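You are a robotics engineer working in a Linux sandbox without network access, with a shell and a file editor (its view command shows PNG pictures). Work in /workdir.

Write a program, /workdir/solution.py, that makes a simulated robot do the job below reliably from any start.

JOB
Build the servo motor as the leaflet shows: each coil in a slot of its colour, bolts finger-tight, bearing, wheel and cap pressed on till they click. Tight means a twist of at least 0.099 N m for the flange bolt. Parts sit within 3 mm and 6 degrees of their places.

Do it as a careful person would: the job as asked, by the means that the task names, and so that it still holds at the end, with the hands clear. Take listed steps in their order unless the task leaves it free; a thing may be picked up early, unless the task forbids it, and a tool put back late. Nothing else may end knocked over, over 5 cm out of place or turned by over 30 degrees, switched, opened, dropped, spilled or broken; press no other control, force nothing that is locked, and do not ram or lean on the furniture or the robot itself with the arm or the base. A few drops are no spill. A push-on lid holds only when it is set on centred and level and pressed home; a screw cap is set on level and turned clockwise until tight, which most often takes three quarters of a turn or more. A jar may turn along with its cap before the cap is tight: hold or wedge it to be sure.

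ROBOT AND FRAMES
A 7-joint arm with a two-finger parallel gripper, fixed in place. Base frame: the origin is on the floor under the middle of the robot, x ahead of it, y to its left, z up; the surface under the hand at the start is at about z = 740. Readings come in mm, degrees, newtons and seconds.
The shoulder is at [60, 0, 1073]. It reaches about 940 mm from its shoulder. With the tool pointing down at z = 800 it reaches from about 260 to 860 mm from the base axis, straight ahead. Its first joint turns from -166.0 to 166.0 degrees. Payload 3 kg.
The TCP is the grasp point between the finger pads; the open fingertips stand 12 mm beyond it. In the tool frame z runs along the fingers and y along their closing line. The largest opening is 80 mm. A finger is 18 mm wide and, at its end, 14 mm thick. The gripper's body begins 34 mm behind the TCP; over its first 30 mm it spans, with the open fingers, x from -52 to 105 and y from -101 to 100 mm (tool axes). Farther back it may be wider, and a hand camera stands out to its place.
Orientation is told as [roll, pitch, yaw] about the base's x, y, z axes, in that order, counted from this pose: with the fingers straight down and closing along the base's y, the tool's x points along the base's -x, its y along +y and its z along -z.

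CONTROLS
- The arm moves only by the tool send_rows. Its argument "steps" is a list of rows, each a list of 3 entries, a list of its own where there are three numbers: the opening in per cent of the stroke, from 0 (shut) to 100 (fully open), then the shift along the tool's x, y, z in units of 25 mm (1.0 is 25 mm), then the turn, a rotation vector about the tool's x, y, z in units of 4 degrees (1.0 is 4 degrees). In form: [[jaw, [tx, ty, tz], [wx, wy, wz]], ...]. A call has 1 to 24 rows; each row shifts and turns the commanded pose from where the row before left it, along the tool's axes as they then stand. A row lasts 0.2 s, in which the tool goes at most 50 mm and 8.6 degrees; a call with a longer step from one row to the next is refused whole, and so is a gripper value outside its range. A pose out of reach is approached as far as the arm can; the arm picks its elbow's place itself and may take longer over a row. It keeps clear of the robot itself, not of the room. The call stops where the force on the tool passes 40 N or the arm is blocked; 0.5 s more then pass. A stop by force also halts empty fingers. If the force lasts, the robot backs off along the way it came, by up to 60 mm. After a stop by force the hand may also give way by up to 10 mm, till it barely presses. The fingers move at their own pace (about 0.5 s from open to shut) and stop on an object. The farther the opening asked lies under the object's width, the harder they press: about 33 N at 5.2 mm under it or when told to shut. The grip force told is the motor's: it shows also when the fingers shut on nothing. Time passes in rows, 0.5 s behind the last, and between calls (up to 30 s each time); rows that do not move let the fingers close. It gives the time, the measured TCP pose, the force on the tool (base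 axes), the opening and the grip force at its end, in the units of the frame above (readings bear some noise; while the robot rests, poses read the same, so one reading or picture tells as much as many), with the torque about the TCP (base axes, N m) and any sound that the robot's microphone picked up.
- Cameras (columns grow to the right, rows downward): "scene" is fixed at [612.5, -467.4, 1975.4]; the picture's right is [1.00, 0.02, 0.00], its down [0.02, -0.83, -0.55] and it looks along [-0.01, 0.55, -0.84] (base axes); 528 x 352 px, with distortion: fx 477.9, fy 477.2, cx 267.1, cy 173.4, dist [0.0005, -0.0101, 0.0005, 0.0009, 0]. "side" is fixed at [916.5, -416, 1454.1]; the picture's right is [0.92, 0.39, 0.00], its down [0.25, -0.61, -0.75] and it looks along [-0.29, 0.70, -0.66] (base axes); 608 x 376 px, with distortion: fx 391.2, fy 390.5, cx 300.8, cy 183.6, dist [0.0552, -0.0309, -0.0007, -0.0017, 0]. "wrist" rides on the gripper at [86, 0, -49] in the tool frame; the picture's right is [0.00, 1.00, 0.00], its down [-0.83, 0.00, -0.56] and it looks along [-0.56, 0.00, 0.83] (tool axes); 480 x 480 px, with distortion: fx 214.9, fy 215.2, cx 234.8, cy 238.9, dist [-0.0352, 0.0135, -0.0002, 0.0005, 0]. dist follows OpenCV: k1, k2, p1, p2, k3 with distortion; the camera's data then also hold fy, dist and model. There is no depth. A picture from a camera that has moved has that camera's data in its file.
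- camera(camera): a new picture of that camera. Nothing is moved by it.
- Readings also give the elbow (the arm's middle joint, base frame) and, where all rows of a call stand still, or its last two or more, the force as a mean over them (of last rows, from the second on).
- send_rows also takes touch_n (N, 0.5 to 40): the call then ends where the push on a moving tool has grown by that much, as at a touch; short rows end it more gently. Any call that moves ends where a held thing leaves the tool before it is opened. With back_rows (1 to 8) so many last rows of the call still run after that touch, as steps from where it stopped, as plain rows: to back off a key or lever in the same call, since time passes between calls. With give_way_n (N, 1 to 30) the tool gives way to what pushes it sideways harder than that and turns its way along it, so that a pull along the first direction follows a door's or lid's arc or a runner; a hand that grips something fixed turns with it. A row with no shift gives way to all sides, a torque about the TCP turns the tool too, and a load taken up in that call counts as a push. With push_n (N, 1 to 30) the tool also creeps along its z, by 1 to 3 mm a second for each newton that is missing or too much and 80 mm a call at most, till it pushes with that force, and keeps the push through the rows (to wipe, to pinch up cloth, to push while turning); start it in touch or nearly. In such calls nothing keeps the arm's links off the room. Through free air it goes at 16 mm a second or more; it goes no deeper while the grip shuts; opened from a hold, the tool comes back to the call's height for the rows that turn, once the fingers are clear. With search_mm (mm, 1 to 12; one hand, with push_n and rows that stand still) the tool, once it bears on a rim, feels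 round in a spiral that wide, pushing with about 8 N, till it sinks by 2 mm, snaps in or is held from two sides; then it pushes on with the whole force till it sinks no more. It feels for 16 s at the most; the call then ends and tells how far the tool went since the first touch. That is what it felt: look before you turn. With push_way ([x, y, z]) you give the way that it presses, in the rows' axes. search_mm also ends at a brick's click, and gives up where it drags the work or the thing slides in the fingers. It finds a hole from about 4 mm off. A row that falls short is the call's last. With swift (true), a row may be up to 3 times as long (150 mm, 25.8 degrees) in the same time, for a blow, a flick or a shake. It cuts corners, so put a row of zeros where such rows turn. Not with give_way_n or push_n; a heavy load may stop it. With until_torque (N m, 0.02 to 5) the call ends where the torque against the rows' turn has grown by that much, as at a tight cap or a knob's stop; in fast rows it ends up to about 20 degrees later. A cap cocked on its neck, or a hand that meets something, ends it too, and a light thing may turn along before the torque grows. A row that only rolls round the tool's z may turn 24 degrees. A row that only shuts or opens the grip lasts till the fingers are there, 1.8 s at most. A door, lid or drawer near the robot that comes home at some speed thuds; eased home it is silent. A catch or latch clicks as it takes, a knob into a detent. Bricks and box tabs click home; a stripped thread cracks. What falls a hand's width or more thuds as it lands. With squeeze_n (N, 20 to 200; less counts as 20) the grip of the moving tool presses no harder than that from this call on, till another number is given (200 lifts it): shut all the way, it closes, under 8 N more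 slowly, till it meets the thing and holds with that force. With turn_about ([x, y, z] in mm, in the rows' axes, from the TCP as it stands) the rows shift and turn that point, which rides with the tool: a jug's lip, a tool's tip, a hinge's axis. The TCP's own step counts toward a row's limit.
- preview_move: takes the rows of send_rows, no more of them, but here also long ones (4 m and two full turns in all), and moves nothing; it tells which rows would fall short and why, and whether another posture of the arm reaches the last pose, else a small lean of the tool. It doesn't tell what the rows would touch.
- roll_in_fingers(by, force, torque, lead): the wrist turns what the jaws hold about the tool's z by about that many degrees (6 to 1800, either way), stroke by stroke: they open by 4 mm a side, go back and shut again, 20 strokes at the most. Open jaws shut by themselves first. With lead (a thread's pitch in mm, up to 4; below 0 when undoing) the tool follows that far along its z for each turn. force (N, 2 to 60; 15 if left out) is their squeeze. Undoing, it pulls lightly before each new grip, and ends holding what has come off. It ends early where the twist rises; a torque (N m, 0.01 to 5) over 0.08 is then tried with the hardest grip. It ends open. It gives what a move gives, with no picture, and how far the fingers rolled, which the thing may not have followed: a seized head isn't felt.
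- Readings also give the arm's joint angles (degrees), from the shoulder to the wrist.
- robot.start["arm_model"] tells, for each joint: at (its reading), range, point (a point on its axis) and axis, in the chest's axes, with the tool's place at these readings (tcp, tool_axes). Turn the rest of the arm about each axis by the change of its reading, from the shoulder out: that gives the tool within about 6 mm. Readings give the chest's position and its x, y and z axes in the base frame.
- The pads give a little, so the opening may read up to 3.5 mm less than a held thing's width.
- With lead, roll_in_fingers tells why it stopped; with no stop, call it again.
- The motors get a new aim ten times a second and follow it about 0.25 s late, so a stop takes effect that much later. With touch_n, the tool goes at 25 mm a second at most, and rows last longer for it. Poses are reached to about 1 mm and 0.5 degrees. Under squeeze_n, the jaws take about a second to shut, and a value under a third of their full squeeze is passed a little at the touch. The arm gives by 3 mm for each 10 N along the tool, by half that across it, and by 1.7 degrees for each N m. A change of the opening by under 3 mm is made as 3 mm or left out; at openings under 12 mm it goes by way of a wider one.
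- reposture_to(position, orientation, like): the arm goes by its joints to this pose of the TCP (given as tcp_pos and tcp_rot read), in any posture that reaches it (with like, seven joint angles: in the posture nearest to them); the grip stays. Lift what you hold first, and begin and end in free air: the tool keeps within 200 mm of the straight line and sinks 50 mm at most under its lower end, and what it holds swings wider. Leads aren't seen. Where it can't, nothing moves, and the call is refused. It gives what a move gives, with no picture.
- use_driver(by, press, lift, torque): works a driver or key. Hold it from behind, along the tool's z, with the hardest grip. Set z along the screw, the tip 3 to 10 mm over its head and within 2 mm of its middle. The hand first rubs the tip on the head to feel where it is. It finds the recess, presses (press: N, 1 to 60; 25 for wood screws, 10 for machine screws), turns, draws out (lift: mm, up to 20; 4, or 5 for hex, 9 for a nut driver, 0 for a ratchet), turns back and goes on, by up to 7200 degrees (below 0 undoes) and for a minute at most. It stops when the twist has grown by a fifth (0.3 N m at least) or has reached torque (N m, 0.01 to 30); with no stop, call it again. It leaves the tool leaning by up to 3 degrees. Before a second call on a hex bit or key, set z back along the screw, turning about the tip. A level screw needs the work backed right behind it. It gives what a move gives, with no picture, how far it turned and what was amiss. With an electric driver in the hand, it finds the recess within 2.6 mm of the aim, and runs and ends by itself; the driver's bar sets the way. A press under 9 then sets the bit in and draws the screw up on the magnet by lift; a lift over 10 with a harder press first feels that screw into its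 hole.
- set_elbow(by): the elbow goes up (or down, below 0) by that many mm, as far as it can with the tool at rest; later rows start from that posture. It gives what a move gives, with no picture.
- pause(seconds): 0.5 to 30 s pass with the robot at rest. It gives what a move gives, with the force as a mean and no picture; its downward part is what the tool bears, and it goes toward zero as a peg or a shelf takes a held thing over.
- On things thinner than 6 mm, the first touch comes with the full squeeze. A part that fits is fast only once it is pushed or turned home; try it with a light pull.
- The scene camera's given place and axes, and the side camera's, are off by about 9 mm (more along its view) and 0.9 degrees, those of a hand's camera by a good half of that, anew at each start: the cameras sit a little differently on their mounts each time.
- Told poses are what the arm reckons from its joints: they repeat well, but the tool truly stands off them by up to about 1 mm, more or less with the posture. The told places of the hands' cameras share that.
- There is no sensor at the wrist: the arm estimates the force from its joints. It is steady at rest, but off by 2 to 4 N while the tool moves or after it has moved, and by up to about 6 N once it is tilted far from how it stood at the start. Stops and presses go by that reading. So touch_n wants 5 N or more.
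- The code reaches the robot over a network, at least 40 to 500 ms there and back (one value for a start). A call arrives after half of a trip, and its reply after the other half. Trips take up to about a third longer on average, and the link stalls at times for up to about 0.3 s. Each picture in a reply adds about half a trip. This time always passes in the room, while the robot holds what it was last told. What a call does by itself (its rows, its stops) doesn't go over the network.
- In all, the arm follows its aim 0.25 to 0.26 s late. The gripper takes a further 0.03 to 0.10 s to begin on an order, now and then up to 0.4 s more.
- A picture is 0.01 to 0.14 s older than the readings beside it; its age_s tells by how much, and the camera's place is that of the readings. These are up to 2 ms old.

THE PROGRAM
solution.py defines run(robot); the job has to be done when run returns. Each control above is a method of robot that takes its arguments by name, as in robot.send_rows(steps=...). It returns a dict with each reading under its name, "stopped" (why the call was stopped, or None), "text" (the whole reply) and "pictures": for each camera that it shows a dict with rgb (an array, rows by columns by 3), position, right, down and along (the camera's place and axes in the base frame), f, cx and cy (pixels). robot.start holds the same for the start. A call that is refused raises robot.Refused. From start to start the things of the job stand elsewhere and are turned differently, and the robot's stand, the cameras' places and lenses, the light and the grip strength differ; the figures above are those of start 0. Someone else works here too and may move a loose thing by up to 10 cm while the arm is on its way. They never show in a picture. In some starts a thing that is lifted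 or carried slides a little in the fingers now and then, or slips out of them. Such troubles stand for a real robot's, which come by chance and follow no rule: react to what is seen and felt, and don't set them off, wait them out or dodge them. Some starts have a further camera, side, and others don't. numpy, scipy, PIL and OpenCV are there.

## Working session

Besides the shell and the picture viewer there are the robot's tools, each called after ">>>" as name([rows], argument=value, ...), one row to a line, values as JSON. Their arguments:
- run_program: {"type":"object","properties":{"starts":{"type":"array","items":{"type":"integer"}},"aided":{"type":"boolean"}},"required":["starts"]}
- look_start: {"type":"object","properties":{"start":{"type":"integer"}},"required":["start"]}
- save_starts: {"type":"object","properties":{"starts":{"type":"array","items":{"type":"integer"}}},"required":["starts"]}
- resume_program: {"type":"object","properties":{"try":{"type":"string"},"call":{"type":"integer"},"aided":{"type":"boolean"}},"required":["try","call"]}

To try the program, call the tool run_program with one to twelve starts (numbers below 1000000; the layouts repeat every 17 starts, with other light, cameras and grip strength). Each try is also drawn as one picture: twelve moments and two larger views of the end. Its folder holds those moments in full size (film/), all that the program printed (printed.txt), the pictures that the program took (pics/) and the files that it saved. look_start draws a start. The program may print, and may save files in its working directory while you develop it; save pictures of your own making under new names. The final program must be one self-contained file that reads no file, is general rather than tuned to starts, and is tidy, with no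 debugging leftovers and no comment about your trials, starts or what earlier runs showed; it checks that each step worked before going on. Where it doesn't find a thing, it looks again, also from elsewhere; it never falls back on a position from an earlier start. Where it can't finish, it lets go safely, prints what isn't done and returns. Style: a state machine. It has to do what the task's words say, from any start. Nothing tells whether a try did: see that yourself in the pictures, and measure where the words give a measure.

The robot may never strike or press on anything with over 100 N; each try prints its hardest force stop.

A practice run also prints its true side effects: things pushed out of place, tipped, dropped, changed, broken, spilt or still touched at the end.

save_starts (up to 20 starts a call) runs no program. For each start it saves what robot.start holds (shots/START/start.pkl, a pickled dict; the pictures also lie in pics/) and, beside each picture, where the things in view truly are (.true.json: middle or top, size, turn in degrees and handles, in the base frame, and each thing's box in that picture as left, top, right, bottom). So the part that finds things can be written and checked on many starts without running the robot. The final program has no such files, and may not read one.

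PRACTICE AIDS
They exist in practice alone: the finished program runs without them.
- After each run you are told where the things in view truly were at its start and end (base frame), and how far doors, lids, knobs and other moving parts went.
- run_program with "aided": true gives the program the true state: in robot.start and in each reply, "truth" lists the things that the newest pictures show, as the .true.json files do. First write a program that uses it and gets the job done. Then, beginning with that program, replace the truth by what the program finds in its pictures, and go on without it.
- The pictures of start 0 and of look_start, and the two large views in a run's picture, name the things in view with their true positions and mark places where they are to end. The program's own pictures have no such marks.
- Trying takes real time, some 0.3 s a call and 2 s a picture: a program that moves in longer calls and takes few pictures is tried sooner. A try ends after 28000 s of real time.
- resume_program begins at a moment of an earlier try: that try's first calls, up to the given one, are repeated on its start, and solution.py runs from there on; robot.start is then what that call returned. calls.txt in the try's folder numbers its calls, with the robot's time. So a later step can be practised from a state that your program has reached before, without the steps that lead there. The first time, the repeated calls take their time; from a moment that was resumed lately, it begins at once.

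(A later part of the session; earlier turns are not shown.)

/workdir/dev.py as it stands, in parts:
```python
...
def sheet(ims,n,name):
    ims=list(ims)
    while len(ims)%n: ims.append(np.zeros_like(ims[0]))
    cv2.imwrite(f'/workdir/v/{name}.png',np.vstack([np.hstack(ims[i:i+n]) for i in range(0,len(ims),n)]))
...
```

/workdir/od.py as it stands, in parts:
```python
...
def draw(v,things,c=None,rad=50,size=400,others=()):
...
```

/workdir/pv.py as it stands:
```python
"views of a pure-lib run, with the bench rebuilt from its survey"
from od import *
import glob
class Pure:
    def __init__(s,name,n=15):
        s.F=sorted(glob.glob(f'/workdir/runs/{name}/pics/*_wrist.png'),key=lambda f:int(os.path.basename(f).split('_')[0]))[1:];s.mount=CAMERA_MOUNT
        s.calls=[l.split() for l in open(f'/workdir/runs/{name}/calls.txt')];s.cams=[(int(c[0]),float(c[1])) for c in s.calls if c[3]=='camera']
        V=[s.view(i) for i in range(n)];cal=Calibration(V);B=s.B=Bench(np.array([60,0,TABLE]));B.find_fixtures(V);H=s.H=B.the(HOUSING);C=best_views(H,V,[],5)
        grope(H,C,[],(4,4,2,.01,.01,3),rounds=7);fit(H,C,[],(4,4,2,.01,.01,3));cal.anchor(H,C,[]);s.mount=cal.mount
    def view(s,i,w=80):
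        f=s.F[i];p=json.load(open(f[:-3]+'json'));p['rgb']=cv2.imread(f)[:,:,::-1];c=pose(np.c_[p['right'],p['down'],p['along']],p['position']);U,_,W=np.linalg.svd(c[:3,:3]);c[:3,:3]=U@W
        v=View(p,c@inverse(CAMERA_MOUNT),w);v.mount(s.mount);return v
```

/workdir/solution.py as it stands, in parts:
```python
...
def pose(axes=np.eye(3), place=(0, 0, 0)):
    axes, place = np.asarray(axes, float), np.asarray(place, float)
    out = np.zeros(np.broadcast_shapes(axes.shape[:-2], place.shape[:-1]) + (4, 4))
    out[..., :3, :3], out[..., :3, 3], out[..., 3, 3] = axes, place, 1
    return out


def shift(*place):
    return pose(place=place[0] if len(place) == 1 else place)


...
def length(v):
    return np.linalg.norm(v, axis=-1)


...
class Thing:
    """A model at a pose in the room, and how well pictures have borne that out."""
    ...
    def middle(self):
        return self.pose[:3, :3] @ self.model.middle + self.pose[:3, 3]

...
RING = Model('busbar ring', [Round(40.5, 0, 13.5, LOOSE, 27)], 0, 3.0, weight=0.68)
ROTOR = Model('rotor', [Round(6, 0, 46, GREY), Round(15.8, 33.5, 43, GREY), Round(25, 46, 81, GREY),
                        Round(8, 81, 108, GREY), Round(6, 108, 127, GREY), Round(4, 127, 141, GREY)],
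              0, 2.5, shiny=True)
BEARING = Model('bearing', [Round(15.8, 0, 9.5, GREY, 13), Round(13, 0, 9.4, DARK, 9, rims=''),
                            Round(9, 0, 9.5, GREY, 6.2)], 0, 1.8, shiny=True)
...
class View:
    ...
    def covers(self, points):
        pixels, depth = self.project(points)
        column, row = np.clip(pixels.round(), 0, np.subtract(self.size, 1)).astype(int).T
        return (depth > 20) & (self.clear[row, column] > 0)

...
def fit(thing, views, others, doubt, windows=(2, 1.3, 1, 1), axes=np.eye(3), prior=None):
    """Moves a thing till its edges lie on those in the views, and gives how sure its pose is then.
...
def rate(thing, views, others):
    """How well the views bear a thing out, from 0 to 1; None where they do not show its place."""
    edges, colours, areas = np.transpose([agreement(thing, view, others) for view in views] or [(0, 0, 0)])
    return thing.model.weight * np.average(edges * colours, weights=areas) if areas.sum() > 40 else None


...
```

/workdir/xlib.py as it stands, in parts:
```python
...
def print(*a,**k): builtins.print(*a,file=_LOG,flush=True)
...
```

View /workdir/v/q.png

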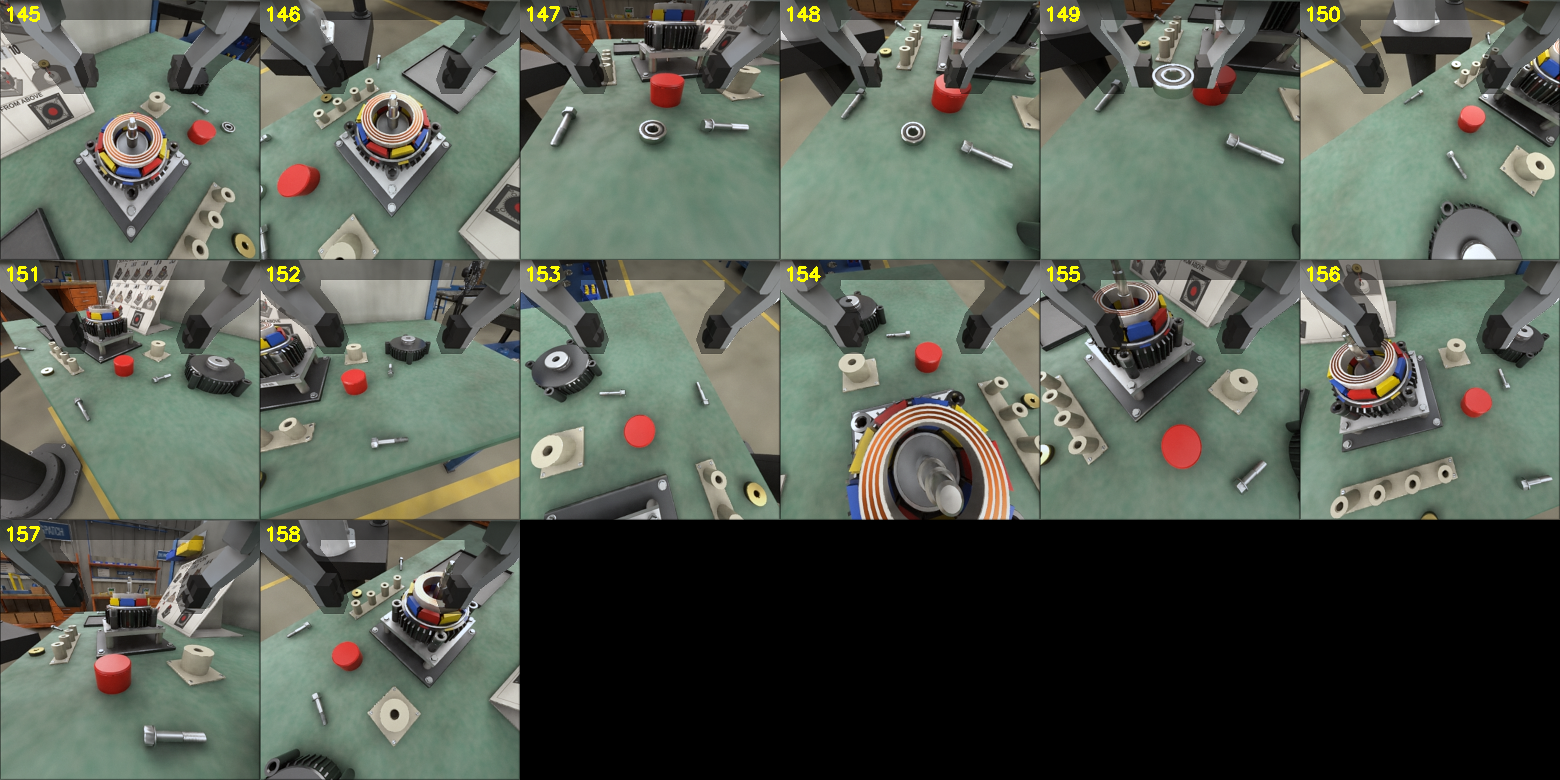

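View /workdir/v/fin_028_start255.png

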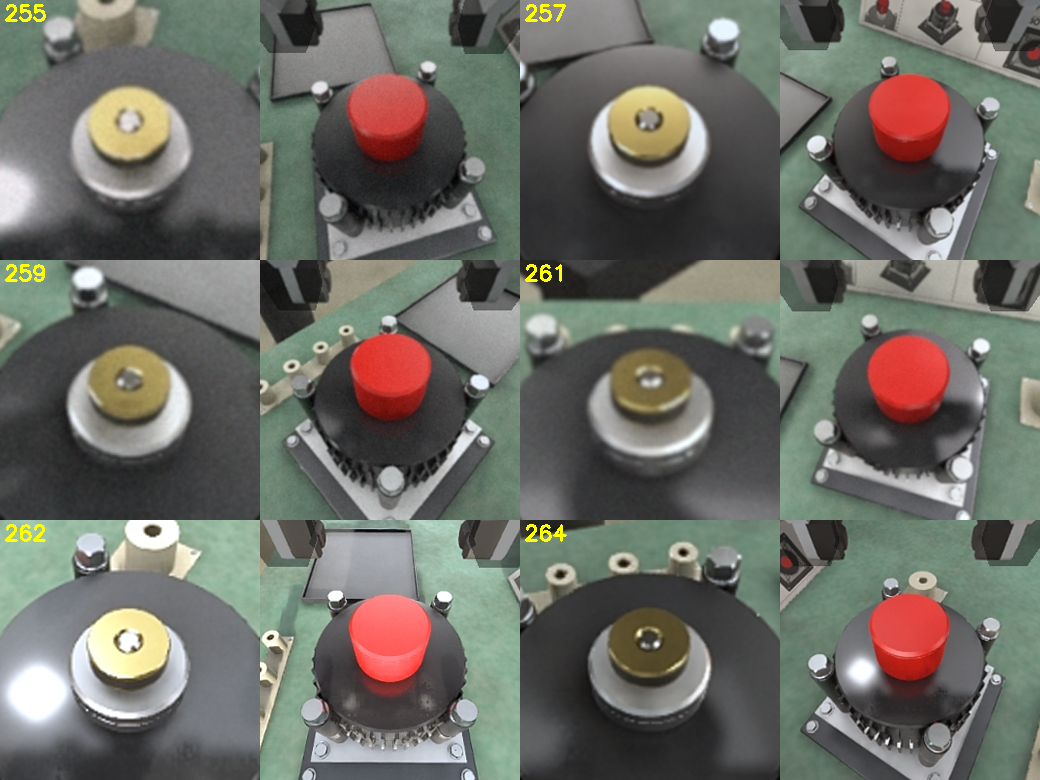

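View /workdir/v/fin_028_start266.png

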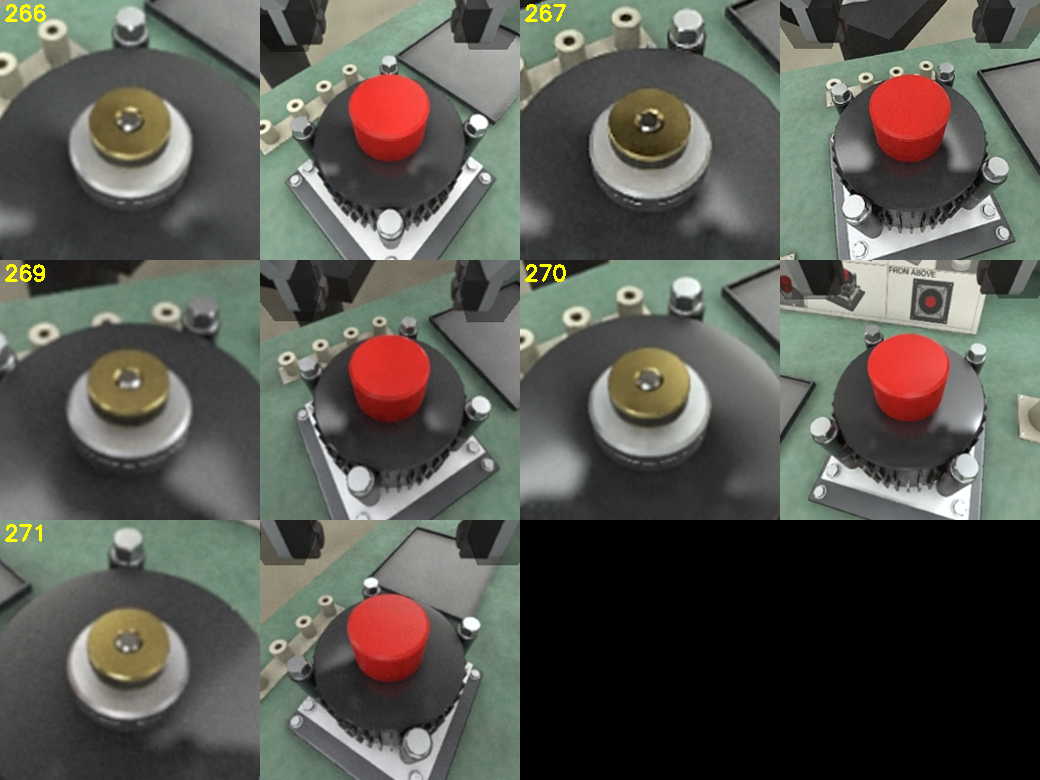

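```bash
cd /workdir && cat > q.py <<'EOF'
from pv import *
P=Pure('028_start257');H=P.H;R=Thing(ROTOR,H.pose@shift(16*Z));G=Thing(RING,H.pose@shift(108*Z));out=[]
for i in range(100,len(P.F)):
    v=P.view(i,56);b=Thing(BEARING,H.pose@shift(126*Z))
    if length(v.eye-b.middle)<230 and v.covers(b.middle[None]).all(): out.append((rate(b,[v],[H,R,G]) or 0,i,v))
out.sort(key=lambda o:-o[0]);V=[o[2] for o in out[:2]];b=Thing(BEARING,H.pose@shift(126*Z));fit(b,V,[H,R,G],(1,1,4,2,2,1))
print([(round(float(o[0]),2),o[1]) for o in out[:4]],b.middle,b.tilt,H.pose[:3,3])
sheet([draw(v,[],b.middle,55,300) for v in V],2,'q')
EOF
timeout 300 python3 q.py; for r in runs/028_*; do echo -n "${r##*t}:$(awk '$4=="camera"{n=0;next}{n++}END{print n}' $r/calls.txt) "; done; echo; cmp solution.py good_028.py && cmp solution.py runs/028_start271/solution.py && echo "solution.py is the tried file"; grep -n "^import\|^from\|open(\|print(\|truth\|pickle\|TODO" solution.py; sed -n 1,14p solution.py; grep -n "#" solution.py | grep -v -- "-----" | head
```

```text
[(0.24, 115), (0.22, 116), (0.19, 140), (0.19, 103)] [459.74 388.14 869.74] 1.1521607862320713 [459.96 388.24 740.  ]
255:1 257:1 259:1 261:1 262:1 263:1 264:1 266:1 267:1 269:1 270:1 271:1 
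solution.py is the tried file
7:import contextlib
8:import functools
9:import itertools
10:from collections import Counter, namedtuple
12:import cv2
13:import numpy as np
14:from scipy import ndimage
15:from scipy.optimize import least_squares, linear_sum_assignment
16:from scipy.spatial.transform import Rotation
2254:            print('Mishaps: ' + ', '.join(f'{count} x {mishap}' for mishap, count in self.mishaps.items()))
2257:        print('Not done: ' + ', '.join(left) if left else 'The motor is built.')
"""Builds the servo motor of the leaflet.

The hand camera surveys the bench and every thing on it is fitted with a solid model. Each part is then looked at
closely, gripped in a way that is clear of its neighbours both there and at the motor, measured again in the fingers,
fitted by feel and checked. Lengths are in mm, angles in degrees, forces in N, and poses are 4 x 4 matrices.
"""
import contextlib
import functools
import itertools
from collections import Counter, namedtuple

import cv2
import numpy as np
from scipy import ndimage
1700:    # Moving and looking
1828:    # Where parts go
1864:    # States
```

View /workdir/v/q.png

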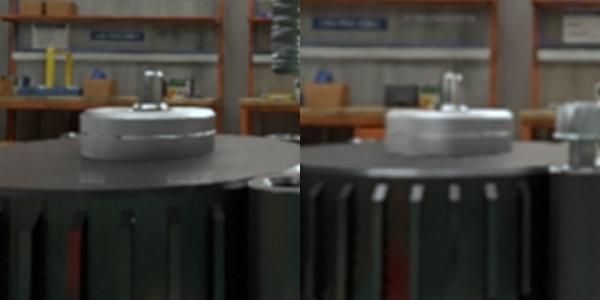

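```bash
cd /workdir && sed -i 's/range(100,len(P.F))/range(60,112)/' q.py && timeout 300 python3 q.py
```

```text
[(0.76, 91), (0.69, 92), (0.19, 103), (0.18, 104)] [459.74 388.36 871.29] 0.7542605694211549 [459.96 388.24 740.  ]
```

View /workdir/v/q.png

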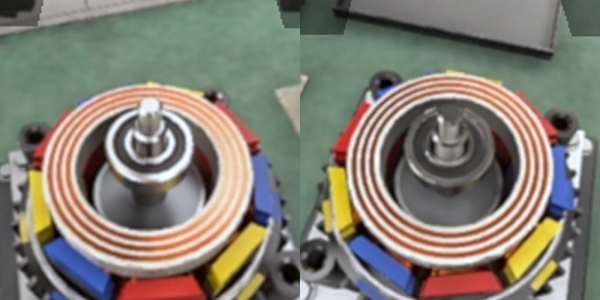

